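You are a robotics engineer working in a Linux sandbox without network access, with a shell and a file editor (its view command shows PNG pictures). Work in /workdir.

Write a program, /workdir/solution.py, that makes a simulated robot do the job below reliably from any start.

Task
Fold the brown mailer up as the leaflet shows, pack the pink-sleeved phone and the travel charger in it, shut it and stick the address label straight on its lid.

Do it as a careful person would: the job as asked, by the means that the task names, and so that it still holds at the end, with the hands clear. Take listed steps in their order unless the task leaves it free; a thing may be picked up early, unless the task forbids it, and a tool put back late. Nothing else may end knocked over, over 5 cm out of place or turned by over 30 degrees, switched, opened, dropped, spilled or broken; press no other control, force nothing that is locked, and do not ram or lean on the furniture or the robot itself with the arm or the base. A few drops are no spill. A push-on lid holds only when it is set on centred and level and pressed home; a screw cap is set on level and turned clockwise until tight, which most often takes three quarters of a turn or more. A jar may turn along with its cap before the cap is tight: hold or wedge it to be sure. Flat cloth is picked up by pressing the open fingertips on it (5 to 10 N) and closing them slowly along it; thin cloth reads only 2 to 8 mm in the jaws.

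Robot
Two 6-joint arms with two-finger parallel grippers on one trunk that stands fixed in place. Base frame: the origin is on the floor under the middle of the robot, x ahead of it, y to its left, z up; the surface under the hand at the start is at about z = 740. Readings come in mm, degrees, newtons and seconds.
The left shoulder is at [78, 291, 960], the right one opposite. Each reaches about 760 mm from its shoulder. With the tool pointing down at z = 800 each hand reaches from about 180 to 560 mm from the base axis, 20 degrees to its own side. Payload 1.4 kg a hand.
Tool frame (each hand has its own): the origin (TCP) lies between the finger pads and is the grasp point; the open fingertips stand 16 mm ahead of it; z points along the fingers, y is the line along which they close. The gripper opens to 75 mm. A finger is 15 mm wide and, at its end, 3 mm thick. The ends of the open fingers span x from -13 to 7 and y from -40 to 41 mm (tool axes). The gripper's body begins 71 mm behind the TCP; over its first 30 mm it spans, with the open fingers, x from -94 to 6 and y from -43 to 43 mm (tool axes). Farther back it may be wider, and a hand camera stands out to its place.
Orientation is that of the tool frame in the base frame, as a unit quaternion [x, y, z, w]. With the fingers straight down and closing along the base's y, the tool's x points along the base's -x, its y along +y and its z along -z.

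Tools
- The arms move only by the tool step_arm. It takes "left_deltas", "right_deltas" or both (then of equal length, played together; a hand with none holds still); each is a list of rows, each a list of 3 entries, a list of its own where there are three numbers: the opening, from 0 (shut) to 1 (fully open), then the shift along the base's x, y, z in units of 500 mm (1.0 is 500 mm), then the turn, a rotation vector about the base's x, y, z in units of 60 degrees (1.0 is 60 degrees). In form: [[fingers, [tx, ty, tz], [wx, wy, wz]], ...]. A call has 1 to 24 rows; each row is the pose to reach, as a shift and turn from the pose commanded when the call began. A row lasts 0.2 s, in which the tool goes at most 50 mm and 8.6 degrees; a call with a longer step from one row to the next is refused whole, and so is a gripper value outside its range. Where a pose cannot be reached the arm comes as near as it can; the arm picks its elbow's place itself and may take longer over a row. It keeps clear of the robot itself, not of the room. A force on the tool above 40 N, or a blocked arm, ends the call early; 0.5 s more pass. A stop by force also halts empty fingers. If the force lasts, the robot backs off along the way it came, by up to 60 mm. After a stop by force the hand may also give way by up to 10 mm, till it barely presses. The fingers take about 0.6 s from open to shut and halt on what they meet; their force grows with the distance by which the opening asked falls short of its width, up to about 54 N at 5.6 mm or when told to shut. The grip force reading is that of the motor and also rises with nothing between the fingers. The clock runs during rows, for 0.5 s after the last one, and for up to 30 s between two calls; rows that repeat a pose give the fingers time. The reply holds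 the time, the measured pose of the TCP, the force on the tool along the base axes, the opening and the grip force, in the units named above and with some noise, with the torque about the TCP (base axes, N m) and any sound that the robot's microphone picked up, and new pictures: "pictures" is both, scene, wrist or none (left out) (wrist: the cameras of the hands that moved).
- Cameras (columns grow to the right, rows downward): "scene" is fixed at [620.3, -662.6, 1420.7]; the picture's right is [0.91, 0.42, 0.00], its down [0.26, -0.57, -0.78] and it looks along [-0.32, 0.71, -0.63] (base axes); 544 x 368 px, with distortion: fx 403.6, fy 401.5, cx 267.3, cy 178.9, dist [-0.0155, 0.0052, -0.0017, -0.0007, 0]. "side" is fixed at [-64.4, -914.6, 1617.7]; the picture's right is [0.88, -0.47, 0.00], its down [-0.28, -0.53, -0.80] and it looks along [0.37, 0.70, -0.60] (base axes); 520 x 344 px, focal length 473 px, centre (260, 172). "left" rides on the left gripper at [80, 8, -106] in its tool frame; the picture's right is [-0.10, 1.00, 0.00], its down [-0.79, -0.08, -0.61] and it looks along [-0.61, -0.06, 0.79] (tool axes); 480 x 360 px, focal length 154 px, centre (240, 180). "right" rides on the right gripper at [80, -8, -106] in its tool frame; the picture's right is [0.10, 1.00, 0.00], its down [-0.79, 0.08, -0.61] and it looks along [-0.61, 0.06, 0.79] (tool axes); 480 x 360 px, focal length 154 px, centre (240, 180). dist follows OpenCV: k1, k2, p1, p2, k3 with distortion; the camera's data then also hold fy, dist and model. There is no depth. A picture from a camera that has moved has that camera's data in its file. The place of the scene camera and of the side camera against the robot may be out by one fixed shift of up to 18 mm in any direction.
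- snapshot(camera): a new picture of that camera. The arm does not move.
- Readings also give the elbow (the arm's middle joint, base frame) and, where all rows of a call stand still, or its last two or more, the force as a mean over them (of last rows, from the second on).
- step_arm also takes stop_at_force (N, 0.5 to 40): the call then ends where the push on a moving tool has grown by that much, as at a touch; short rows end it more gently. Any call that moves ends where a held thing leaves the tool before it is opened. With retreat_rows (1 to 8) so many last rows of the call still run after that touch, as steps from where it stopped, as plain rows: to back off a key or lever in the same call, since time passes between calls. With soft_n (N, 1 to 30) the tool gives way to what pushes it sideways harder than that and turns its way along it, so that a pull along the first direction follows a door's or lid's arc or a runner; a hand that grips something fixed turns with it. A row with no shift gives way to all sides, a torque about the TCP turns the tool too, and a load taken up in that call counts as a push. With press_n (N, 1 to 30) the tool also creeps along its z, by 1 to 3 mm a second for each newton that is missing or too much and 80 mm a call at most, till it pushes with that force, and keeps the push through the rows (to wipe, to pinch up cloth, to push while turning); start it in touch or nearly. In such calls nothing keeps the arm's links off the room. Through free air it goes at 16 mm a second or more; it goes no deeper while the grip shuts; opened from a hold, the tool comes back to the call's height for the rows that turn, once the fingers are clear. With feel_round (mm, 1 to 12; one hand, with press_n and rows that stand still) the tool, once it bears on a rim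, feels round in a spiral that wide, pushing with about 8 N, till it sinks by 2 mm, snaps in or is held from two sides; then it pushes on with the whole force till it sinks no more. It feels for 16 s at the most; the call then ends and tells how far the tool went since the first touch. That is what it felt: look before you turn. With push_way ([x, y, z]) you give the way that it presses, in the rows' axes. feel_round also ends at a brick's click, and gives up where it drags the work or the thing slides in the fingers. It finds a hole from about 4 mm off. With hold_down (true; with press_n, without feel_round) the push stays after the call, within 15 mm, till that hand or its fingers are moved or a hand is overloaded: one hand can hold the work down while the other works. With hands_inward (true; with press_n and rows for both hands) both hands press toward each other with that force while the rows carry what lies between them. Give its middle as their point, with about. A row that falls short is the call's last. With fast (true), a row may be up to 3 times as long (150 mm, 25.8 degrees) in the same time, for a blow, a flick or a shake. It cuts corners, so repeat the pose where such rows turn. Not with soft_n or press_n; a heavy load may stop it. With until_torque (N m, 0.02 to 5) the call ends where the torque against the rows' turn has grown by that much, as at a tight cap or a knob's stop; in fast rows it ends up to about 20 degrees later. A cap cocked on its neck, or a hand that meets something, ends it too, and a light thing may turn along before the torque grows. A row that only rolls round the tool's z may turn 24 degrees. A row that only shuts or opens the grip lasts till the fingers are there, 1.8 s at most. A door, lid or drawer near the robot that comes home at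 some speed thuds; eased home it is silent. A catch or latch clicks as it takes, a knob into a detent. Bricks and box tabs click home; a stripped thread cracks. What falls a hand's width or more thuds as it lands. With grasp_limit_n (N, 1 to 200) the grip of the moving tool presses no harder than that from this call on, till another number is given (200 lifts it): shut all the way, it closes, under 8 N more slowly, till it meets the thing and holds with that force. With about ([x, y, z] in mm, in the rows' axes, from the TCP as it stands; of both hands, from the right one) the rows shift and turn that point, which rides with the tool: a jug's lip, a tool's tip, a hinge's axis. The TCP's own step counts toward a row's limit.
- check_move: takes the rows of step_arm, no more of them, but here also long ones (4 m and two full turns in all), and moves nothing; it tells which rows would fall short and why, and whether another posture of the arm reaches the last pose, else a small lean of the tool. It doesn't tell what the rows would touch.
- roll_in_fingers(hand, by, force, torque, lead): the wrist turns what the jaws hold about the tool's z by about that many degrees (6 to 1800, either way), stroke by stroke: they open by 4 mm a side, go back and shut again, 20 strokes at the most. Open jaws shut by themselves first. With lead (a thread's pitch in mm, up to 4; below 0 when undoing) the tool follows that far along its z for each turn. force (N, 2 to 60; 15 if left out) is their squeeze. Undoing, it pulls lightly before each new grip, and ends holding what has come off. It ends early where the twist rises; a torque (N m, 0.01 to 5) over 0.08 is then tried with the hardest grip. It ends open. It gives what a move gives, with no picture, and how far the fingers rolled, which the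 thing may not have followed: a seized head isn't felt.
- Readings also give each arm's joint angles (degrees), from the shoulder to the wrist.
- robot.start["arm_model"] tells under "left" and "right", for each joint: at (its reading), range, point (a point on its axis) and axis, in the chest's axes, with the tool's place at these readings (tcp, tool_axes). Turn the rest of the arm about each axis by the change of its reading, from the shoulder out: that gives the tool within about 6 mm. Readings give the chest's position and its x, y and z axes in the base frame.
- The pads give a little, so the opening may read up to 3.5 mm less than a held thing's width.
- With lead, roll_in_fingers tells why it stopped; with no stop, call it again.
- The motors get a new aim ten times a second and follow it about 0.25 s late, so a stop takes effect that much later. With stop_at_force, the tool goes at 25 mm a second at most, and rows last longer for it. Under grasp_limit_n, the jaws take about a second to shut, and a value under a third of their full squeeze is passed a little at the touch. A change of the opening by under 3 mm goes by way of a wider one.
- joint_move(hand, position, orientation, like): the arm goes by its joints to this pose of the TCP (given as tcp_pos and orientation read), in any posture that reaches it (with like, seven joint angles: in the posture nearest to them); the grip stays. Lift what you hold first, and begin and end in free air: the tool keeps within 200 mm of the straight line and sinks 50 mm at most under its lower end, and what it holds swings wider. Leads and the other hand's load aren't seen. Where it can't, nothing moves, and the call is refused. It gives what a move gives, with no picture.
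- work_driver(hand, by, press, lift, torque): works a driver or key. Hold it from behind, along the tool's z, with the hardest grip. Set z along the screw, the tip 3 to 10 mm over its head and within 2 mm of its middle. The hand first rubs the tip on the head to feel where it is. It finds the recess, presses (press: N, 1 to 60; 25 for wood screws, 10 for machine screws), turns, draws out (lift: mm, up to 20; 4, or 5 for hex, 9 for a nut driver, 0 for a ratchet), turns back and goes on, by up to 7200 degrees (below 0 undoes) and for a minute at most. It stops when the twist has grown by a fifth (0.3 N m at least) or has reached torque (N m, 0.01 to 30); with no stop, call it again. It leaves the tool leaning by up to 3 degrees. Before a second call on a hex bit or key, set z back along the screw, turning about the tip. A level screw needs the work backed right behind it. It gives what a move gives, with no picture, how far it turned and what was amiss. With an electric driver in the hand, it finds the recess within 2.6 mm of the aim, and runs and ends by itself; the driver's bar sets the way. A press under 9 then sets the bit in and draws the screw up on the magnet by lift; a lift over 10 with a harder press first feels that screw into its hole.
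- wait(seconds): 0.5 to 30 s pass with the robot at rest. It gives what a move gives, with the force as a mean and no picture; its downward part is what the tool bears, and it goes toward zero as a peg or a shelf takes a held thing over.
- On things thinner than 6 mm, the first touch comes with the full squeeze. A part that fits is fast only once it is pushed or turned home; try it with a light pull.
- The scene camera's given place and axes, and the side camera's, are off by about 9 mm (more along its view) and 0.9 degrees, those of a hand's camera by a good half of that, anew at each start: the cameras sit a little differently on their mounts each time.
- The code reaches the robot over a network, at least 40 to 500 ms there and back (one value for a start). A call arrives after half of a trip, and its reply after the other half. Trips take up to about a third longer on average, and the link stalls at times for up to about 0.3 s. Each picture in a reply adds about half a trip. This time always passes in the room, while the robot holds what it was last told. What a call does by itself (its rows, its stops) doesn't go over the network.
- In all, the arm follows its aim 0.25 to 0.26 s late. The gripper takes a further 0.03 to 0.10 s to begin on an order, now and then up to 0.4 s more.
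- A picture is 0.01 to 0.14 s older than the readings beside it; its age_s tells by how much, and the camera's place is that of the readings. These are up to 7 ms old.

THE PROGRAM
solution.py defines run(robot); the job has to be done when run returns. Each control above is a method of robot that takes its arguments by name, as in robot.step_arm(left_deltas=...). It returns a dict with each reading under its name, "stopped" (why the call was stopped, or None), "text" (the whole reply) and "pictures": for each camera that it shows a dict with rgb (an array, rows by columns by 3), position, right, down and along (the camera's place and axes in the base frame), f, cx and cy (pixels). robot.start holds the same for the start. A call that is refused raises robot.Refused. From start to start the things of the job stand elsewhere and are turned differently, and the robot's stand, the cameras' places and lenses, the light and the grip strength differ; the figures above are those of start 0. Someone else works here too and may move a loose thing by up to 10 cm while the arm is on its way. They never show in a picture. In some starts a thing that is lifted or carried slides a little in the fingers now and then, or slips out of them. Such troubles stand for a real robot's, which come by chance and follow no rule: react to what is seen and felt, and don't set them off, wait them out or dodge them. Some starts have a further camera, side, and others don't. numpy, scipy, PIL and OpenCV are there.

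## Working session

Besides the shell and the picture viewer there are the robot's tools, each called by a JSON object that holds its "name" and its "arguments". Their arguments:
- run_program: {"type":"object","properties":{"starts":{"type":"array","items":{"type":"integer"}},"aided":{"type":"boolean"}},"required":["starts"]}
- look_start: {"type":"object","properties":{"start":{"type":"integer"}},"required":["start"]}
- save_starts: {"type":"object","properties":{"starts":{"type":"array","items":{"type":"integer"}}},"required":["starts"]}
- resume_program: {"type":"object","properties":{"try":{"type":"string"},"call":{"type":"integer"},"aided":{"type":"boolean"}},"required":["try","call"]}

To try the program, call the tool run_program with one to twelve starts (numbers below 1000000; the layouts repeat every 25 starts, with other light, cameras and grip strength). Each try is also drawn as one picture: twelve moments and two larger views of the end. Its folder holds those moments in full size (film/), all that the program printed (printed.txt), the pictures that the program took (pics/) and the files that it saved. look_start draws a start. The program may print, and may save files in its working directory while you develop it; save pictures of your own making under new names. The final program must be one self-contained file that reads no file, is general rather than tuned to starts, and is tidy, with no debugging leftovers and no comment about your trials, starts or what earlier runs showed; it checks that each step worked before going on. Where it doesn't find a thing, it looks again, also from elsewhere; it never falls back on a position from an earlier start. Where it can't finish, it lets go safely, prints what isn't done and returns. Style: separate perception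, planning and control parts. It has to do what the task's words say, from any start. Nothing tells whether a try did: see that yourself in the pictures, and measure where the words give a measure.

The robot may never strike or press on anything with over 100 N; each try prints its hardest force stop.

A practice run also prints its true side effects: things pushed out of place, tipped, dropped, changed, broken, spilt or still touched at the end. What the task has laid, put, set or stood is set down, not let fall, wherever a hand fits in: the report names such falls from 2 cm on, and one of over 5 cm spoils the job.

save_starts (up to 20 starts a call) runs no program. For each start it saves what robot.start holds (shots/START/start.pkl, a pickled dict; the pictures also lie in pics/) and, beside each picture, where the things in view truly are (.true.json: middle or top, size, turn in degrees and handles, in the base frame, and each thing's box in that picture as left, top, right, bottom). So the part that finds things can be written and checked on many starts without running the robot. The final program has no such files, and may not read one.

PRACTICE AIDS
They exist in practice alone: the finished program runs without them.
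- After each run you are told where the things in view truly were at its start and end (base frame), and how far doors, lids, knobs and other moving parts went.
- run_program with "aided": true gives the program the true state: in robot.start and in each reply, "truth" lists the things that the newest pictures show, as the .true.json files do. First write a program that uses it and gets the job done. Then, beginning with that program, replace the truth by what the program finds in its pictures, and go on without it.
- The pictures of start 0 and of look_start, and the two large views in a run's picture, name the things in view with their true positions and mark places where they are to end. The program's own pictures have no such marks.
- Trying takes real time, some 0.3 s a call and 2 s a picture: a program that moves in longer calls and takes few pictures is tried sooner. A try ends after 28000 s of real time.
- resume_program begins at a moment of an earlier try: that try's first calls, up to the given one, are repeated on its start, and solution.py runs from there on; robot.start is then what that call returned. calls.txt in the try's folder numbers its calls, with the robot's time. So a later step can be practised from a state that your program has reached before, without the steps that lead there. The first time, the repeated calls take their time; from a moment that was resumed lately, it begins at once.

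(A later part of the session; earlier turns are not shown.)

```bash
cd /workdir; cat src/50_bench.py; sed -n 238,282p src/55_moves.py; cat mk.py; cat src/x31.py src/x34.py
```

```text
# ============================================================================ the bench

class Bench:
    """What is known about the things, how to find them, and how to get a hand about among them."""

    def __init__(self, robot):
        self.rig = Rig(robot)
        self.mailer = Mailer((400, 0, FACING_ROBOT))
        self.things = {}
        self.barred = []        # fingertip poses below which the left hand turned out not to reach
        self.table = self.feeder = self.scene_pose = None

    def at(self, side, *where, gap=None, step=FAST, push=(0, 0, 0), **turns):
        """A stop for the hand on this side, given in the mailer's frame (see stance)."""
        pose = self.mailer.pose
        force = pose[:3, :3] @ (side * push[0], push[1], push[2])
        return Stop(pose @ stance(side, *where, **turns), gap, step, force)

    def router(self, side, gap=None):
        hand, other = self.rig[SIDE_HAND[side]], self.rig[SIDE_HAND[-side]]
        slabs = [Slab(frame, PANELS[name].outline, CARD) for name, frame in self.mailer.frames().items()]
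        if self.feeder is not None:
            slabs.append(block(self.feeder @ shift(0, -12, 0), FEEDER_SIZE[0], FEEDER_SIZE[1] + 24, FEEDER_SIZE[2]))
        return Router(hand, other, slabs, max(hand.gap, gap or 0), rz(FACING_ROBOT)[:3, :3] * (side, 1, 1))

    def travel(self, side, stop, *then, **options):
        """Bring a hand to a stop through free air, round whatever is in the way, and on through further stops."""
        if self.rig[SIDE_HAND[side]].astray:
            self.rig.anchor(SIDE_HAND[side])
        router = self.router(side, stop.gap)
        way = [stop._replace(pose=pose) for pose in router.route(stop.pose)]
        if router.lack > 3: print('   tight route', side, round(router.lack)) #dev
        self.rig.move({SIDE_HAND[side]: way + list(then)}, **options)

    def leeway(self, side, poses):
        """Degrees that the joints have to spare in these fingertip poses; less if the robot's stand is near."""
        hand = self.rig[SIDE_HAND[side]]
        q, least = hand.plan, np.inf
        for pose in poses:
            q, miss = hand.arm.reach(pose, q)
            if miss > 1:
                return -np.inf
            centres, radii = balls(hand.arm, q, OPEN)
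            least = min(least, np.abs(q - hand.arm.limits).min(), np.min(ROBOT_STAND.distance(centres) - radii) + 8)
        return least

    def park(self, *sides, y=None):
        """Bring hands to where they see the mailer and are out of its way, as it lies or once it lies at y."""
        y = np.clip(self.mailer.place[1] if y is None else y, -60, 170)
        for side in sides:
            pose = on_table(400, y, FACING_ROBOT) @ stance(side, 210, -40, 150, 10, 5, 10)
            hand = self.rig[SIDE_HAND[side]]
            if hand.astray or np.abs(difference(pose, hand.goal)).max() > 20:
                self.travel(side, Stop(pose))

    def back_off(self):
        """After trouble: let go of the card and draw both hands back, up and apart."""
        def let_go(side, here):
            return [here] + [here._replace(gap=max(self.rig[SIDE_HAND[side]].gap, 26))] * 2

        def withdraw(side, here):
            return backed(here, 30)

        def part(side, here):
            return here._replace(pose=shift(0, -25 * side, 50) @ here.pose)

        for stage in (let_go, withdraw, part):
            for side, name in SIDE_HAND.items():
                with suppress(Trouble):
                    self.rig.move({name: stage(side, Stop(self.rig[name].pose, None, BRISK))})
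        for name in HANDS:
            self.rig.anchor(name)

    def lookouts(self, side):
        """Views of one hand's half of the table from one place after another."""
        for x, out, pitch in LOOKOUTS:
            self.travel(side, Stop(on_table(x, 0, FACING_ROBOT) @ stance(side, out, 0, 240, 0, pitch), OPEN))
            yield self.rig.look(SIDE_HAND[side])

    def search(self, kind, views=()):
        """Find the phone, the charger or the label in these views, or else from the lookouts."""
        side = 1 if kind is LABEL else -1
        for view in chain(views, self.lookouts(side), self.lookouts(-side)):
            fit = find_thing(view, kind)
            if fit:
                self.things[kind] = fit.model
                print('   found', kind.name, fit.model.place, fit.inliers, round(fit.score, 2)) #dev
                return fit.model
        raise Trouble(f"the {kind.name} is nowhere to be seen")

    def search_mailer(self):
        """Find the mailer wherever it lies: with the fixed camera, or else from the lookouts."""
        scene = self.rig.look("scene")
        if self.scene_pose is not None:
            scene.pose, scene.slack = self.scene_pose, scene.slack / 10
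        for view in chain([scene], self.lookouts(-1), self.lookouts(1)):
            fit = find_mailer(view, self.mailer)
            if fit:
                self.mailer = fit.model
                print('   found mailer', view.name, fit.model.place, fit.inliers) #dev
                return
        raise Trouble("the mailer is nowhere to be seen")

    def inspect(self, *choices):
        """Look at the mailer from both sides: where it lies, and which of each list of folds it shows."""
        for _ in range(3):
            self.park(-1, 1)
            views = [self.rig.look(name) for name in HANDS]
            fit = read_mailer(views, self.mailer, choices)
            tell_fit(self, fit) #dev
            if fit.inliers > 90 and fit.share > 0.7:
                self.mailer = fit.model
                return views
            self.search_mailer()
        raise Trouble("the mailer does not look as it should")

    def note_feeder(self, label):
        self.feeder = on_table(*label.place) @ shift(0, FEEDER_BEHIND, 0)

    def survey(self):
        """Find the things, learn each arm's errors from its views of the flat blank, and map the table."""
        x, out, pitch = LOOKOUTS[0]
        self.rig.move({name: Stop(on_table(x, 0, FACING_ROBOT) @ stance(side, out, 0, 240, 0, pitch), OPEN)
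                       for side, name in SIDE_HAND.items()})
        for _ in range(3):
            self.search_mailer()
            views = self.calibrate(1) + self.calibrate(-1)
            self.centre_on_arms(views)
            high = [next(self.lookouts(side)) for side in SIDE_HAND]
            fits = [Fit([view], self.mailer, (10, 10, 3)) for view in high]
            print('   check', [(f.model.place - self.mailer.place, f.inliers) for f in fits]) #dev
            if all(fit.inliers > 80 and np.abs(fit.model.place - self.mailer.place).max() < 5 for fit in fits):
                break
        else:
            raise Trouble("the arms' views of the blank do not agree")
        self.note_feeder(self.search(LABEL, high[1:]))
        goods = [self.search(kind, high[:1]) for kind in (PHONE, CHARGER)]
        scene = self.rig.look("scene")
        if align(scene, self.mailer) is not None:
            self.scene_pose = scene.pose
            views.append(scene)
        self.table = Table(views + high, self.mailer, goods)

    def calibrate(self, side):
        """Learn one arm's errors from its views of the flat blank; returns those views."""
        hand, sightings = self.rig[SIDE_HAND[side]], []

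        def sight(view):
            covariance = align(view, self.mailer) if view.name == hand.name else None
            if covariance is not None:
                sightings.append((view.q, view.read, view, covariance))
            return view

        overviews = map(sight, self.lookouts(side))
        if self.feeder is None:
            self.note_feeder(self.search(LABEL, overviews))
        else:
            next(overviews)
        middle = on_table(400, np.clip(work_line(self.feeder), -40, 50), FACING_ROBOT)
        for where in CALIBRATION_STANCES:
            self.travel(side, Stop(middle @ stance(side, *where), OPEN))
            sight(self.rig.look(hand.name))
        views = [view for _, _, view, _ in sightings]
        if len(views) >= 5:
            misses = hand.arm.calibrate(sightings, find_fingertips(views))
            hand.goal = hand.arm.tip(hand.plan)
            print('   misses', misses, hand.arm.errors) #dev
        self.travel(side, Stop(on_table(340, 0, FACING_ROBOT) @ stance(side, 210, 0, 240, 0, 14)))
        return views

    def centre_on_arms(self, views):
        """Shift all that is known so that the arms, not the fixed camera, stand where they are said to."""
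        offset = np.mean([hand.arm.errors[6:8] for hand in self.rig.hands.values()], axis=0)
        back = shift(*-offset, 0)
        self.mailer.place[:2] -= offset
        self.feeder = back @ self.feeder
        for hand in self.rig.hands.values():
            hand.arm.set_errors(hand.arm.errors - np.r_[np.zeros(6), offset, np.zeros(10)])
            hand.goal = back @ hand.goal
        for view in views:
            view.pose = back @ view.pose
        self.let_go(side, 30, 50)

    def fold_ear(self, side, wall, angle=168):
        """Push an ear round with the shut fingers, so far that it springs back to a right angle."""
        ear, folds = (wall + "_ear", 1), {wall: 89}
        start = self.mailer.folds[ear[0], side]
        edge, depth = (Swing(ear, 46, 39, ear, folds), 20) if wall == "front" else (Swing(ear, -42, 42, ear, folds), 18)

        def stop(fold, push=0.0, step=10, depth=depth, clear=0.0):
            turns = (90, np.interp(fold, (60, 120), (25, 33)), 0) if wall == "front" else (-30, 45, np.interp(fold, (60, 120), (48, 25)))
            return self.at(side, *edge.behind(fold, turns, depth, clear), *turns, gap=0, step=step,
                           push=edge.force(fold, 0, push))

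        name = SIDE_HAND[side]
        self.clamp(-side, wall)
        self.travel(side, stop(start - 14, 0, FAST, -50, 3), stop(start - 14, 0, BRISK, clear=3))
        tell(self, 'behind', name)
        self.rig.move({name: [stop(a, 1.4) for a in sweep(start, angle)]})
        tell(self, 'ear', name)
        rest = rest_angle(angle)
        self.rig.move({name: [stop(a, 0, BRISK) for a in sweep(angle, rest - 10, 15)] + [raised(stop(rest - 10, 0, FAST), 45)]})
        self.mailer.folds[ear[0], side] = rest
        self.park(side)
        self.let_go(-side, 34 if wall == "front" else 60)

    def clamp(self, side, wall, force=8.0):
        """Hold the front wall, or the back wall with the lid above it, upright and press the mailer down."""
        name = SIDE_HAND[side]
        grip, lean, gap = ((Swing("front", -72, WALL - 11, wall), 38, 34) if wall == "front"
                           else (Swing("tuck", 68, TUCK - 14, wall), 52, OPEN))

        def stop(fold, rise, gap, step, push=0.0):
            return raised(self.at(side, *grip.point(fold, 0, -CARD / 2), 90, lean, 0, gap=gap, step=step,
                                  push=(0, 0, -push)), rise)

        fold = self.mailer.folds[wall]
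        self.travel(side, backed(stop(fold, 10, gap, FAST), 40), stop(fold, 0, gap, BRISK))
        self.rig.move({name: [stop(89, 0, 12, SLOW)] + [stop(89, 0, 0, SLOW)] * 2})
        self.rig.move({name: stop(89, 0, 0, SLOW, force)})
        tell(self, 'clamped', name)

    def let_go(self, side, gap=50, rise=0.0):
        hand = self.rig[SIDE_HAND[side]]
        here = Stop(hand.pose, None, BRISK)
        self.rig.move({hand.name: [here] + [here._replace(gap=gap)] * 3 + [raised(here, rise) if rise else backed(here, 40)]})
import sys,glob,pickle,zlib,base64,re
# mk.py EXP [RUN CP]: build solution.py from the modules, the dev harness and an experiment
src=''.join(open(f).read() for f in sorted(glob.glob('src/[0-9]*.py')))
if sys.argv[1]!='final':
    st=[]
    for a,c in zip(sys.argv[2::2],sys.argv[3::2]):
        r=a.split('_');d=sorted(glob.glob(f'runs/{int(r[0]):03d}_*{"start"+r[1] if r[1:] else ""}'))[0];b=open(f'{d}/cp_{c}.pkl','rb').read();p=pickle.loads(b);print('resume',d[5:],p['n'])
        st.append((base64.b64encode(zlib.compress(b)).decode(),p['n'],[float(x) for h in ('left','right') for x in p['job'][2]['rig'][2]['hands'][h][2]['q']]))
    src+=open('src/dev.py').read()+f'\nSTATES={st}\nSTATE,N0=STATES[0][:2] if STATES else ("",0)\n'+open(f'src/{sys.argv[1]}.py').read()
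else:
    src=''.join(l for l in src.splitlines(True) if not l.rstrip().endswith('#dev') and not l.strip().startswith('tell('))
    src=re.sub(r'\n{4,}','\n\n\n',src)
compile(src,'solution.py','exec');open('solution.py','w').write(src)
def experiment(job,r):
    steps(job,0 if not STATE else 1)
def experiment(job,r):
    lock=Moves.lock_side;done=[]
    def spoil(s,side):
        if done: return lock(s,side)
        done.append(1);print('SPOILT');s.rig.heard='';s.let_go(side,60,70);s.mailer.folds.update({(c,side):90 for c in SIDE_CREASES});s.park(side);s.lift_off(-side)
    if int(r.start['left_tcp_pos'][0])%3==0: Moves.lock_side=spoil
    steps(job,0)
```

```bash
cd /workdir; for s in 3 7 8 9 10 12 14 15 16 17 18 19; do echo "-- $s"; grep -E "^(near|squeezed|eased|open|p5|p18)|click" runs/077_start$s/log.txt | sed -E 's/ F\[[^]]*\]//' | cut -c1-150 | head -24; done | head -230
```

```text
-- 3
near l[-87.9 -19.8 23.5] e[1.2 5.3 5.6] g24 | lwt=98 liw=61 lbe=92 bw=86
squeezed l[-94.8 -17.8 25.7] e[0. 0.2 1.7] g8 | 416,29,742 -89 t0 lwt=69 liw=111 lbe=90 TAB u91.96 z3.04
eased l[-95. -16. 5.8] e[-0.2 2. 1.8] g10 | 416,29,741 -89 t0 liw=110 TAB u90.61 z3.04
open l[-94.4 -16.9 4. ] e[0.4 1.1 0. ] g21 | liw=106 TAB u87.82 z3.17
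squeezed l[-95.1 -17.7 26.6] e[-0.3 0.3 2.6] g9 | 416,29,742 -89 t0 liw=111 TAB u91.85 z3.03
eased l[-94.8 -20. 4. ] e[0. -2. 0.] g12 | 417,29,741 -89 t0 lwt=79 liw=100 TAB u90.70 z1.92
open l[-98.8 -20.4 4.2] e[-4. -2.4 0.2] g22 |  TAB u90.70 z1.92
  #266 step_arm heard: click, click
p5 l[-98.3 -11.4 61.2] e[-2.1 -3.4 0.1] g0 | lid=1 TAB u90.67 z1.76
p18 l[-96.7 -10.6 59.7] e[-0.5 -2.6 -1.4] g0 | lwt=85 liw=95 TAB u91.93 z1.19
near r[86.6 -20.2 25.1] e[-2.5 5. 7.3] g25 | riw=58 rwt=98
squeezed r[95.3 -17.4 26.6] e[0.5 0.6 2.6] g8 | 417,30,741 -89 t0 riw=111 rwt=69 TAB u91.95 z3.03
  #288 step_arm heard: click, click
eased r[94. -18.6 3.6] e[-0.8 -0.6 -0.4] g11 | riw=98 rwt=81 TAB u90.66 z1.73
open r[95.4 -18.5 4. ] e[0.6 -0.5 0. ] g22 |  TAB u90.66 z1.75
-- 7
near l[-88.4 -19.9 22.1] e[0.7 5.3 4.2] g26 | bw=85 lbe=89 low=89 lwt=87 liw=72
squeezed l[-95.4 -19. 23.6] e[-0.6 -1. -0.4] g9 | 406,103,742 -92 t0 low=90 lwt=69 liw=111 TAB u91.84 z3.00
  #300 step_arm heard: click, click
eased l[-95.3 -19.9 3.9] e[-0.5 -1.9 -0.1] g11 | 406,103,741 -92 t0 lwt=81 liw=99 TAB u90.98 z1.76
open l[-95.7 -19.8 4. ] e[-0.9 -1.8 -0. ] g22 |  TAB u90.67 z1.78
near r[86.8 -19.7 24.9] e[-2.3 5.5 7.1] g26 | rwt=98 riw=59
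squeezed r[94.7 -17.1 26.9] e[-0.1 0.9 2.9] g9 | 406,104,741 -91 t0 rwt=68 riw=112 TAB u91.78 z3.10
  #329 step_arm heard: click, click
eased r[94.4 -17.5 3.9] e[-0.4 0.5 -0.1] g12 | 407,104,741 -91 t0 rbe=90 rwt=81 riw=98 TAB u90.66 z1.73
open r[95.8 -17.2 4.3] e[1. 0.8 0.3] g22 |  TAB u90.66 z1.73
-- 8
near l[-87.6 -20.3 23.7] e[1.5 4.9 5.9] g25 | 407,31,741 -90 t0 liw=61 lwt=98
squeezed l[-96. -20.4 22.8] e[-1.2 -2.4 -1.2] g8 | 407,32,742 -90 t0 liw=112 lwt=68 TAB u91.88 z3.10
eased l[-95.8 -20.8 4.8] e[-1. -2.8 0.8] g12 | 407,32,741 -90 t0 liw=109 lbe=90 TAB u90.40 z3.03
open l[-98.6 -20.6 4.7] e[-3.8 -2.6 0.7] g22 |  TAB u90.50 z3.02
squeezed l[-95.4 -15.2 26. ] e[-0.6 2.8 2. ] g9 | 407,32,742 -90 t0 lwt=70 TAB u91.90 z2.88
  #252 step_arm heard: click, click
eased l[-94.5 -18.3 4.7] e[0.3 -0.3 0.7] g11 | 407,32,741 -90 t0 liw=98 lwt=81 TAB u90.66 z1.73
open l[-100. -18.5 4.8] e[-5.2 -0.5 0.8] g22 |  TAB u90.66 z1.73
near r[90.2 -16.2 32.3] e[1.1 9. 14.5] g58 | 406,31,741 -90 t0 row=73 rwt=17 riw=103
squeezed r[92.5 -14.9 33.2] e[-2.3 3.1 9.2] g58 | row=71
eased r[93.1 -15.9 32.4] e[-1.7 2.1 28.4] g58 | 
open r[92.7 -16. 35. ] e[-2.1 2. 31. ] g58 | 406,31,741 -89 t0 
squeezed r[92.5 -14.8 33.3] e[-2.3 3.2 9.3] g58 | 
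eased r[93.1 -15.6 32.7] e[-1.7 2.4 28.7] g58 | 
open r[92.6 -15.5 34.9] e[-2.2 2.5 30.9] g58 | 
p5 l[-93.2 -1.9 66.7] e[3. 6.1 5.6] g0 | 372,-107,745 -73 t3 bw=83 rbe=82 TAB u90.67 z1.77
p18 l[-89.1 3. 60.6] e[7.1 11. -0.5] g0 | 374,-107,748 -72 t7  TAB u90.67 z1.77
-- 9
near l[-86.1 -20.8 22.8] e[3. 4.4 5. ] g26 | liw=58 lwt=98
squeezed l[-94.7 -19.3 24.5] e[0.1 -1.3 0.5] g8 | 402,43,742 -90 t0 fw=87 liw=110 lwt=70 TAB u91.93 z2.96
eased l[-94.6 -18.6 3.1] e[0.2 -0.6 -0.9] g12 | 402,43,741 -90 t0 liw=101 lwt=78 TAB u90.62 z2.06
open l[-96.2 -18.6 3.3] e[-1.4 -0.6 -0.7] g22 |  TAB u90.62 z2.06
squeezed l[-94.6 -16.6 24.8] e[0.2 1.4 0.8] g8 | 402,43,742 -90 t0  TAB u91.84 z1.90
  #273 step_arm heard: click, click
eased l[-95.2 -21.4 3.2] e[-0.4 -3.4 -0.8] g12 | 402,43,741 -90 t0 liw=99 lwt=80 TAB u90.68 z1.80
open l[-97.3 -20.9 3.2] e[-2.5 -2.9 -0.8] g22 |  TAB u90.68 z1.80
near r[88. -20.3 26.4] e[-1.1 4.9 8.6] g24 | rwt=96 riw=62 rbe=92
squeezed r[95.8 -19.1 28.5] e[1. -1.1 4.5] g9 | 403,44,741 -90 t0 rwt=70 riw=111 rbe=90 TAB u91.93 z2.98
eased r[94.1 -15.6 8.6] e[-0.7 2.4 4.6] g12 | riw=107 TAB u88.34 z3.12
open r[93.2 -15.8 7.6] e[-1.6 2.2 3.6] g22 | rwt=72 riw=99 TAB u82.73 z3.59
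squeezed r[94.9 -16.5 25.6] e[0.1 1.5 1.6] g8 | 403,44,742 -90 t0 rwt=69 riw=111 TAB u91.85 z3.04
eased r[95.4 -19. 4.5] e[0.6 -1. 0.5] g12 | 403,44,741 -90 t0 rwt=77 riw=102 TAB u90.66 z2.21
open r[98.3 -19.6 4.4] e[3.5 -1.6 0.4] g22 |  TAB u90.66 z2.21
  #317 step_arm heard: click, click
p5 r[98.7 -12. 61.7] e[2.5 -4. 0.6] g0 | rwt=81 riw=99 lid=1 TAB u90.67 z1.77
p18 r[97. -11.1 61.6] e[0.8 -3.1 0.5] g0 | rwt=84 riw=96 TAB u91.85 z1.22
-- 10
near l[-86.3 -21.4 21.5] e[2.8 3.8 3.6] g26 | lwt=98 liw=59
squeezed l[-96.1 -19.8 23.3] e[-1.3 -1.8 -0.7] g9 | 401,-4,742 -90 t0 lwt=69 liw=111 TAB u91.86 z3.06
eased l[-94. -17.8 7. ] e[0.8 0.2 3. ] g13 | 402,-4,741 -90 t0 liw=107 TAB u88.23 z3.12
open l[-93.8 -17. 4.6] e[1. 1. 0.6] g22 | lwt=73 liw=99 TAB u83.01 z3.48
squeezed l[-95.8 -14.6 27.5] e[-1. 3.4 3.5] g9 | 402,-4,742 -90 t0 lwt=68 liw=112 TAB u91.88 z3.10
eased l[-94.5 -12.9 10.4] e[0.3 5.1 6.4] g12 | 402,-4,741 -90 t0 liw=107 TAB u88.44 z3.11
open l[-93.5 -12.3 11.1] e[1.3 5.7 7.1] g22 | lwt=70 liw=101 TAB u82.40 z3.89
near l[-76.2 -16. 36.3] e[12.9 9.2 18.4] g56 | fw=90 lfe=118 low=87 lwt=2 liw=115
near l[-73.4 -19.7 30.6] e[15.7 5.5 12.7] g56 | 398,-6,741 -90 t0 bw=92 low=88 lbe=137 lwt=-5 liw=116
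squeezed l[-75.1 -19.2 31.3] e[19.7 -1.2 7.3] g56 | bw=90 low=86 lbe=131
eased l[-75.3 -20. 29.8] e[19.5 -2. 25.8] g55 | lwt=-7 liw=120
open l[-75.4 -20. 29.7] e[19.4 -2. 25.7] g55 | lbe=129
squeezed l[-75.2 -18.6 30.2] e[19.6 -0.6 6.2] g55 | 399,-6,741 -90 t0 lbe=128
eased l[-76. -19.8 28.7] e[18.8 -1.8 24.7] g54 | lbe=125
open l[-76.1 -19.8 28.5] e[18.7 -1.8 24.5] g54 | liw=121
p5 l[-93.3 -21.9 49.9] e[ 2.9 -13.9 -11.2] g0 | 317,246,787 -85 t46 rfe=70 row=7 rbe=70 lfe=84 bw=70 lid=-1 low=51 lbe=90 liw=73
-- 12
near l[-86.4 -19.4 24.7] e[2.7 5.8 6.9] g25 | lwt=98 liw=58
squeezed l[-95.2 -17.8 25.2] e[-0.4 0.2 1.2] g8 | lwt=68 liw=112 TAB u91.89 z3.13
  #362 step_arm heard: click, click
eased l[-95.3 -20.9 2.9] e[-0.5 -2.9 -1.1] g11 | 414,-18,741 -91 t0 lwt=81 liw=98 TAB u90.66 z1.75
open l[-99.5 -21.2 3. ] e[-4.7 -3.2 -1. ] g22 |  TAB u90.66 z1.75
near r[85.2 -20.1 24.5] e[-3.9 5. 6.6] g24 | rwt=97 riw=60
squeezed r[94. -18.5 24. ] e[-0.8 -0.5 0. ] g9 | 414,-17,742 -91 t0 rwt=70 riw=110 TAB u91.92 z2.95
eased r[93.6 -19.6 3.2] e[-1.2 -1.6 -0.8] g11 | 414,-17,741 -91 t0  TAB u90.40 z3.02
open r[97.8 -20.2 3.4] e[3. -2.2 -0.6] g22 |  TAB u90.40 z3.04
squeezed r[94. -15.8 27. ] e[-0.8 2.2 3. ] g9 | 414,-17,742 -91 t0  TAB u91.79 z2.85
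eased r[93.7 -20.7 3.1] e[-1.1 -2.7 -0.9] g12 | 414,-18,741 -91 t0 rwt=79 riw=100 TAB u90.60 z1.93
open r[97.4 -20.7 3.5] e[2.6 -2.7 -0.5] g22 |  TAB u90.60 z1.93
  #412 step_arm heard: click, click
p5 r[98.6 -13. 61.3] e[2.4 -5. 0.2] g0 | lid=1 TAB u90.67 z1.77
p18 r[97.1 -12.1 61.4] e[0.9 -4.1 0.3] g0 | rwt=84 riw=96 TAB u91.85 z1.26
-- 14
near l[-87.2 -19.5 23.2] e[1.9 5.7 5.3] g29 | liw=56 lwt=98 bw=86
squeezed l[-96.2 -18.5 24.9] e[-1.4 -0.5 0.9] g9 | 401,-15,741 -91 t0 liw=111 lwt=69 TAB u91.85 z3.03
  #258 step_arm heard: click, click
eased l[-94.8 -18.4 3.5] e[-0. -0.4 -0.5] g11 | liw=99 lwt=80 TAB u90.68 z1.80
open l[-98.8 -18.5 3.7] e[-4. -0.5 -0.3] g22 |  TAB u90.68 z1.80
near r[87.4 -20.3 24.7] e[-1.7 4.9 6.9] g24 | rwt=95 riw=62
squeezed r[95. -19.6 24.2] e[0.2 -1.6 0.2] g9 | 402,-14,741 -91 t0 rwt=69 riw=111 TAB u91.86 z3.06
  #286 step_arm heard: click, click
eased r[94.1 -18.5 3.5] e[-0.7 -0.5 -0.5] g12 | rwt=81 riw=98 TAB u90.67 z1.77
open r[96.4 -18.7 3.8] e[1.6 -0.7 -0.2] g22 |  TAB u90.67 z1.77
-- 15
near l[-86.3 -20.3 20.1] e[2.8 4.9 2.3] g25 | liw=61 lwt=98
squeezed l[-94.7 -19.3 22.8] e[0.1 -1.3 -1.2] g9 | 408,83,742 -90 t0 liw=111 lwt=69 TAB u91.84 z3.01
eased l[-94.6 -20.7 3.6] e[0.2 -2.7 -0.4] g11 | 408,84,741 -90 t0  TAB u90.50 z3.03
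open l[-96.6 -20.6 3.9] e[-1.8 -2.6 -0.1] g22 | liw=109 TAB u90.50 z3.02
squeezed l[-94.7 -17.1 25.5] e[0.1 0.9 1.5] g9 | 408,84,742 -90 t0  TAB u91.92 z2.94
  #291 step_arm heard: click, click
eased l[-93.8 -18.2 3.6] e[1. -0.2 -0.4] g12 | 408,84,741 -90 t0 liw=99 lwt=80 TAB u90.67 z1.79
open l[-95.5 -17.9 3.7] e[-0.7 0.1 -0.3] g22 |  TAB u90.67 z1.79
near r[85.3 -19.7 27.3] e[-3.8 5.5 9.5] g26 | rwt=98 riw=55
squeezed r[93.9 -17.8 29.3] e[-0.9 0.2 5.3] g9 | 409,85,741 -90 t0 rwt=69 riw=111 TAB u91.94 z2.99
  #318 step_arm heard: click, click
eased r[93.9 -17.4 3.8] e[-0.9 0.6 -0.2] g12 | rwt=81 riw=99 TAB u91.49 z1.76
open r[94.1 -17.5 3.5] e[-0.7 0.5 -0.5] g22 |  TAB u90.67 z1.78
-- 16
near l[-88.3 -19.7 23.4] e[0.8 5.5 5.6] g24 | lwt=98 liw=62
squeezed l[-94.9 -19.4 22.8] e[-0.1 -1.4 -1.2] g9 | 390,36,742 -92 t0 lwt=69 liw=111 TAB u91.86 z3.06
  #291 step_arm heard: click, click
eased l[-96.3 -19.3 4.2] e[-1.5 -1.3 0.2] g11 | 390,36,741 -92 t0 lwt=81 liw=99 TAB u91.49 z1.75
open l[-100.9 -20. 4.6] e[-6.1 -2. 0.6] g22 |  TAB u91.39 z1.75
near r[88.4 -19.3 27.8] e[-0.7 5.9 9.9] g25 | riw=57 rwt=98
squeezed r[94.2 -18.3 27.7] e[-0.6 -0.3 3.7] g9 | 389,41,742 -89 t0 riw=110 rwt=70 TAB u91.81 z2.93
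eased r[93.2 -19.3 5.9] e[-1.6 -1.3 1.9] g12 | 389,41,741 -89 t0 riw=108 TAB u88.85 z3.08
open r[94.6 -19.9 3.7] e[-0.2 -1.9 -0.3] g22 |  TAB u88.95 z3.08
squeezed r[95.2 -17.9 25. ] e[0.4 0.1 1. ] g9 | 389,41,742 -89 t0 riw=112 TAB u91.86 z3.06
  #344 step_arm heard: click, click
eased r[94.9 -19.5 3.6] e[0.1 -1.5 -0.4] g11 | 389,41,741 -89 t0 riw=98 rwt=81 TAB u90.67 z1.75
open r[98.1 -20. 4. ] e[3.3 -2. 0. ] g22 |  TAB u90.67 z1.75
-- 17
near l[-87.7 -17.8 23.8] e[1.4 7.3 5.9] g24 | lfe=92 liw=63 lwt=96 bw=86
squeezed l[-94.1 -17.7 25. ] e[0.7 0.3 1. ] g8 | lfe=90 liw=111 lwt=69 lbe=90 TAB u91.95 z3.03
eased l[-94. -18.5 4.3] e[0.8 -0.5 0.3] g11 | 384,88,741 -89 t0 liw=99 lwt=80 TAB u90.88 z1.80
open l[-97.2 -19.1 4.3] e[-2.4 -1.1 0.3] g22 |  TAB u90.68 z1.80
  #263 step_arm heard: click, click
squeezed l[-94.5 -15. 26.5] e[0.3 3. 2.5] g9 | 384,88,742 -89 t0  TAB u91.91 z1.76
eased l[-93.9 -19.8 3.9] e[0.9 -1.8 -0.1] g12 | 384,88,741 -89 t0  TAB u90.66 z1.71
open l[-98.6 -20.3 4. ] e[-3.8 -2.3 0. ] g22 |  TAB u90.66 z1.71
near r[86.3 -19.9 26.7] e[-2.8 5.3 8.9] g26 | rwt=96 riw=58
squeezed r[94.3 -18.4 29.2] e[-0.5 -0.4 5.2] g8 | 386,88,741 -89 t0 rwt=68 riw=112 TAB u91.80 z3.16
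eased r[94.4 -18.8 3.6] e[-0.4 -0.8 -0.4] g11 | riw=109 TAB u90.50 z3.03
open r[97.5 -18.9 4.1] e[2.7 -0.9 0.1] g22 |  TAB u90.50 z3.03
squeezed r[94.9 -18.5 25.5] e[0.1 -0.5 1.5] g9 | 387,87,742 -89 t0 rwt=70 TAB u91.91 z2.92
eased r[94.7 -18.5 3.8] e[-0.1 -0.5 -0.2] g12 | 387,87,741 -89 t0  TAB u90.61 z3.03
open r[98.5 -19.6 4.4] e[3.7 -1.6 0.4] g22 |  TAB u90.50 z3.03
near r[76. -17. 37.7] e[-13.1 8.2 19.8] g57 | 386,87,741 -90 t0 rfe=119 rwt=3 row=86 riw=113 fw=90
near r[80.3 -18.9 30.9] e[-8.8 6.2 13. ] g57 | 381,87,741 -90 t0 rwt=5 row=82 riw=114 rbe=100
squeezed r[83.7 -17.2 31. ] e[-11.1 0.8 7. ] g56 | row=78 rbe=92
eased r[84.7 -18.2 30.6] e[-10.1 -0.2 26.6] g56 | rbe=88
open r[84.7 -18.2 30.5] e[-10.1 -0.2 26.5] g56 | 
squeezed r[84. -16.8 30.9] e[-10.8 1.2 6.9] g56 | 
eased r[84.4 -17.5 30.5] e[-10.4 0.5 26.5] g56 | 
open r[84.4 -17.4 30.5] e[-10.4 0.6 26.5] g56 | 
-- 18
near l[-88.7 -20. 23.8] e[0.4 5.2 6. ] g24 | liw=62 lwt=97 bw=86
squeezed l[-95.4 -19.3 26. ] e[-0.6 -1.3 2. ] g9 | 389,-7,742 -90 t0 liw=111 lwt=69 bw=84 TAB u91.86 z3.07
  #265 step_arm heard: click, click
eased l[-95.4 -18.6 4.7] e[-0.6 -0.6 0.7] g12 | 389,-7,741 -90 t0 liw=99 lwt=81 TAB u90.67 z1.78
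open l[-99.6 -19.3 4.7] e[-4.8 -1.3 0.7] g21 |  TAB u90.67 z1.78
near r[87.5 -18.5 22.5] e[-1.6 6.7 4.6] g26 | rwt=93 riw=64
squeezed r[95.7 -17.4 23.8] e[0.9 0.6 -0.2] g9 | 390,-7,742 -90 t0 rwt=69 riw=111 TAB u91.86 z3.04
eased r[95.6 -19.3 4.4] e[0.8 -1.3 0.4] g12 | 390,-7,741 -90 t0 riw=109 TAB u90.40 z3.04
open r[95.7 -19.5 3.9] e[0.9 -1.5 -0.1] g22 |  TAB u90.40 z3.04
squeezed r[95.4 -16.1 26.4] e[0.6 1.9 2.4] g9 | 390,-7,742 -90 t0 riw=111 TAB u91.84 z3.00
eased r[95.8 -19.4 4. ] e[1. -1.4 -0. ] g11 | 390,-7,741 -90 t0 rwt=79 riw=100 TAB u90.91 z1.95
open r[97.6 -19.7 4. ] e[2.8 -1.7 -0. ] g22 |  TAB u90.60 z1.97
  #309 step_arm heard: click, click
p5 r[98.2 -13. 62.5] e[2. -5. 1.4] g0 | rwt=81 riw=99 lid=1 TAB u90.67 z1.77
p18 r[97.9 -13.3 63.8] e[1.7 -5.3 2.7] g0 | rwt=84 riw=96 TAB u91.85 z1.23
-- 19
near l[-88.7 -19. 23.1] e[0.4 6.2 5.2] g24 | lwt=96 liw=63
squeezed l[-94.8 -18.5 25.6] e[0. -0.5 1.6] g9 | 397,5,742 -89 t0 lwt=69 liw=111 TAB u91.96 z3.06
eased l[-94. -17. 5.6] e[0.8 1. 1.6] g12 | 397,5,741 -89 t0 liw=108 TAB u89.05 z3.07
open l[-93.7 -16.7 5.1] e[1.1 1.3 1.1] g22 | lwt=73 liw=99 TAB u83.81 z3.29
squeezed l[-95.7 -16.2 24.5] e[-0.9 1.8 0.5] g8 | lwt=69 liw=111 TAB u91.95 z3.00
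eased l[-94. -17. 6.] e[0.8 1. 2. ] g12 | liw=108 TAB u89.16 z3.08
open l[-94.9 -17.7 4.6] e[-0.1 0.3 0.6] g22 |  TAB u89.26 z3.06
near l[-76.9 -17.1 35.1] e[12.2 8. 17.3] g57 | fw=90 lfe=118 low=86 lwt=3 liw=114
near l[-72.1 -18. 35.7] e[17. 7.2 17.9] g56 | 394,9,741 -89 t0 lfe=94 bw=92 low=91 llw=-2 lbe=140 lwt=-9 liw=119
near l[-77.4 -17. 30. ] e[11.7 8.2 12.1] g56 | 397,8,741 -90 t0 low=84 lbe=101 lwt=-1 liw=114
squeezed l[-80.4 -15.4 30.3] e[14.4 2.6 6.3] g56 | 397,8,741 -91 t0 low=81 lbe=94
eased l[-83.5 -16.2 29.8] e[11.3 1.8 25.8] g56 | low=79 lbe=88 lwt=2
open l[-83.9 -16.1 29.6] e[10.9 1.9 25.6] g56 | 
squeezed l[-83.6 -14.8 29.7] e[11.2 3.2 5.7] g56 | 
eased l[-79.2 -15.4 19.2] e[15.6 2.6 15.2] g50 | 397,8,742 -91 t0 bw=84 low=84 lbe=90 lwt=-2 liw=126
open l[-79.3 -15.2 14.6] e[15.5 2.8 10.6] g47 | 397,8,741 -91 t0 lwt=-4 liw=132
near l[-83.2 -23.2 18.5] e[5.9 1.9 0.7] g26 | lfe=92 low=18 lbe=90 lwt=20 liw=80
squeezed l[-94.8 -20.5 24.2] e[0. -2.5 0.2] g4 | lfe=90 liw=78
eased l[-94.3 -20. 3.3] e[0.5 -2. -0.7] g12 | 
open l[-91. -19.5 3.5] e[3.8 -1.5 -0.5] g22 | low=14
squeezed l[-93.3 -17.1 25. ] e[1.5 0.9 1. ] g5 | low=18
eased l[-94.8 -19. 3.5] e[0. -1. -0.5] g11 | 391,4,741 -89 t0 
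open l[-92.5 -18.4 3.7] e[2.3 -0.4 -0.3] g22 | low=14
near l[-96.6 -15.7 27.9] e[-7.5 9.5 10.1] g58 | low=66 liw=97
```

```bash
cd /workdir; cat t50.py; cat dv.py | head -60; grep -n "meet\|stopped\|trying\|could not" runs/077_start8/log.txt runs/077_start16/log.txt | cut -c1-260 | head -20
```

```text
exec(open('dv.py').read())
import os,sys
# smallest arm-to-arm clearance (read frame, balls) by tag
res={}
for d in sorted(glob.glob('runs/07[6-9]_start*')+glob.glob('runs/0[89]*_start*')):
    if not os.path.exists(d+'/log.pkl'): continue
    L=pickle.load(open(d+'/log.pkl','rb'));st=L[0]['o']
    H=[Hand(h,st) for h in HANDS];best={}
    for e in L:
        o=e['o']
        if 'left_joint angles' not in o or e['f']=='snapshot' or np.linalg.norm(np.subtract(o['left_tcp_pos'],o['right_tcp_pos']))>260: continue
        B=[]
        for h in H: h.read(o);B.append(balls(h.arm,h.q,h.gap))
        D=np.linalg.norm(B[0][0][:,None]-B[1][0],axis=-1)-B[0][1][:,None]-B[1][1];k=np.unravel_index(D.argmin(),D.shape)
        t=e['tag'].split()[0] if e['tag'] else ''
        if 'other arm' in o['text']: print('GUARD',d[5:],e['n'],t,round(D.min()),k)
        if D.min()<best.get(t,(1e9,))[0]: best[t]=(round(D.min()),int(k[0]),int(k[1]),d[5:].replace('_start','_'))
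    for t,v in best.items(): res.setdefault(t,[]).append(v)
for t,v in sorted(res.items(),key=lambda x:min(x[1])):
    v.sort()
    if v[0][0]<30: print(t,'med',v[len(v)//2][0],v[:4])
import pickle,glob
for f in ['00_head','10_model','20_see','30_arm','40_plan','45_route']: exec(open(f'/workdir/src/{f}.py').read())
np.set_printoptions(precision=1,suppress=True,linewidth=200)
def rlog(n,s=None): return pickle.load(open(sorted(glob.glob(f'/workdir/runs/{n:03d}_start{"*" if s is None else s}'))[0]+'/log.pkl','rb'))
def tool(o,h):
    T=shift(*o[h+'_tcp_pos']);T[:3,:3]=Rotation.from_quat(o[h+'_orientation']).as_matrix();return T
def draw(view,mailer,con=None,k=2):
    I=cv2.resize((255*(view.rgb[...,::-1]/255.)**.75).astype(np.uint8),None,fx=k,fy=k,interpolation=cv2.INTER_CUBIC)
    P=lambda p:tuple(np.round(((p+.5)*k-.5)*8).astype(int).tolist())
    for ol in mailer.outlines():
        for a,b in zip(ol,np.roll(ol,-1,0)):
            pts=a+(b-a)*np.linspace(0,1,12)[:,None];ok=view.sees(pts,-100);px=view.project(pts[ok])
            for p,q in zip(px,px[1:]): cv2.line(I,P(p),P(q),(255,80,0),1,cv2.LINE_AA,3)
    if con is not None:
        for p in con.edges[con.found]: cv2.circle(I,P(p),10,(0,0,255),-1,cv2.LINE_AA,3)
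    return I[::-1,::-1].copy() if view.name in HANDS else I
def sheet(ims,cols,f='/workdir/v/a.png'):
    h=max(i.shape[0] for i in ims);w=max(i.shape[1] for i in ims)
    ims=[np.pad(i,((0,h-i.shape[0]),(0,w-i.shape[1]),(0,0))) for i in ims]
    while len(ims)%cols: ims.append(ims[0]*0)
    cv2.imwrite(f,np.vstack([np.hstack(ims[k:k+cols]) for k in range(0,len(ims),cols)]))
def views(n,s=None,cam=None):
    "all snapshots of a run as (call, View, reply)"
    for e in rlog(n,s):
        if 'left_tcp_pos' in e['o']: last=e['o']
        if e['f']=='snapshot':
            for c,p in e['o']['pictures'].items():
                if cam in (None,c):
                    V=View(c,p)
                    if c in HANDS: V.pivot=np.array(last[c+'_tcp_pos'])
                    yield e['n'],V,{**last,**e['o']}
def calibrated(n,s,count=9):
    "views of a run with poses calibrated against the true blank"
    L=rlog(n,s);st=L[0]['o'];b=[t for t in st['truth'] if t['name']=='brown mailer'][0];M=Mailer((*b['centre'][:2],b['yaw']));out=[]
    for h in HANDS:
        H=Hand(h,st);S=[];Vs=list(views(n,s,h))
        for k,V,o in Vs:
            H.read(o);V.read,V.q=V.pose,H.q;V.pose=H.arm.camera(H.q,V.read)
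            if len(S)<count:
                c=align(V,M)
                if c is not None: S.append((V.q,V.read,V,c))
        H.arm.calibrate(S,find_fingertips([x[2] for x in S]))
        for k,V,o in Vs: V.pose=H.arm.camera(V.q,V.read);V.slack=np.array([1.2]*3+[.3]*3);out.append((k,V,o))
    return M,sorted(out,key=lambda x:x[0])
NAMES={'front':'front wall','back':'back wall','lid':'lid','tuck':'tuck flap'}
for sd,w in SIDE_HAND.items(): NAMES.update({('front_ear',sd):w+' front ear',('back_ear',sd):w+' back ear',('wing',sd):w+' lid wing',('outer',sd):w+' outer wall',('top',sd):w+' wall top',('inner',sd):w+' inner wall'})
def true_mailer(T):
    b=T['brown mailer'];return Mailer((*b['centre'][:2],b['yaw']),{k:T.get('brown mailer '+n,{}).get('now',0) for k,n in NAMES.items()})
def fits(n,s,cp='0'):
    "inspections of a run: call, views, prior mailer, fitted mailer, true mailer (in the program's frame)"
    L=rlog(n,s);d=pickle.load(open(sorted(glob.glob(f'/workdir/runs/{n:03d}_start{s}'))[0]+f'/cp_{cp}.pkl','rb')) if isinstance(cp,str) else cp
    H={}
    for h in HANDS:
        a=object.__new__(Arm);a.__dict__.update(d['job'][2]['rig'][2]['hands'][h][2]['arm'][2]);H[h]=object.__new__(Hand);H[h].name,H[h].arm=h,a
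    T=dict(d['truth']);pics={}
    for e in L:
        o=e['o']
        for t in o.get('truth') or []: T[t['name']]=t
        if 'left_tcp_pos' in o and 'left_joint angles' in o: last=o
        if e['f']=='snapshot': pics.update({c:(p,last) for c,p in o['pictures'].items()})
runs/077_start8/log.txt:107:  #246 step_arm stopped in row 2 (left hand): the held thing left the tool; the commanded pose is now the measured one
runs/077_start8/log.txt:121:  #279 step_arm right hand out of reach, approached as far as the arm can: row 11 (row 11: the arm would meet the other arm; short by 5.0 mm and 1.0 degrees)
runs/077_start8/log.txt:122:trying again: a hand fell short of its goal
runs/077_start8/log.txt:123:  #280 step_arm left hand out of reach, approached as far as the arm can: row 1 (row 1: the arm would meet the other arm; short by 8.0 mm and 1.0 degrees)
runs/077_start8/log.txt:124:  #281 step_arm right hand out of reach, approached as far as the arm can: row 1 (row 1: the arm would meet the other arm; short by 5.0 mm and 1.0 degrees)
runs/077_start8/log.txt:138:could not fold the side walls: the mailer is nowhere to be seen
runs/077_start8/log.txt:142:  #372 step_arm right hand out of reach, approached as far as the arm can: row 12 (row 12: the arm would meet the other arm; short by 5.0 mm and 2.0 degrees)
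runs/077_start8/log.txt:143:could not fold the side walls: a hand fell short of its goal
runs/077_start16/log.txt:132:  #311 step_arm stopped in row 10 (right hand): the force on the tool passed its limit at 40 N (the readings are from after the stop); the commanded pose is now the measured one
runs/077_start16/log.txt:133:trying again: stopped in row 10 (right hand): the force on the tool passed its limit at 40 N (the readings are from after the stop); the commanded pose is now the measured one
```

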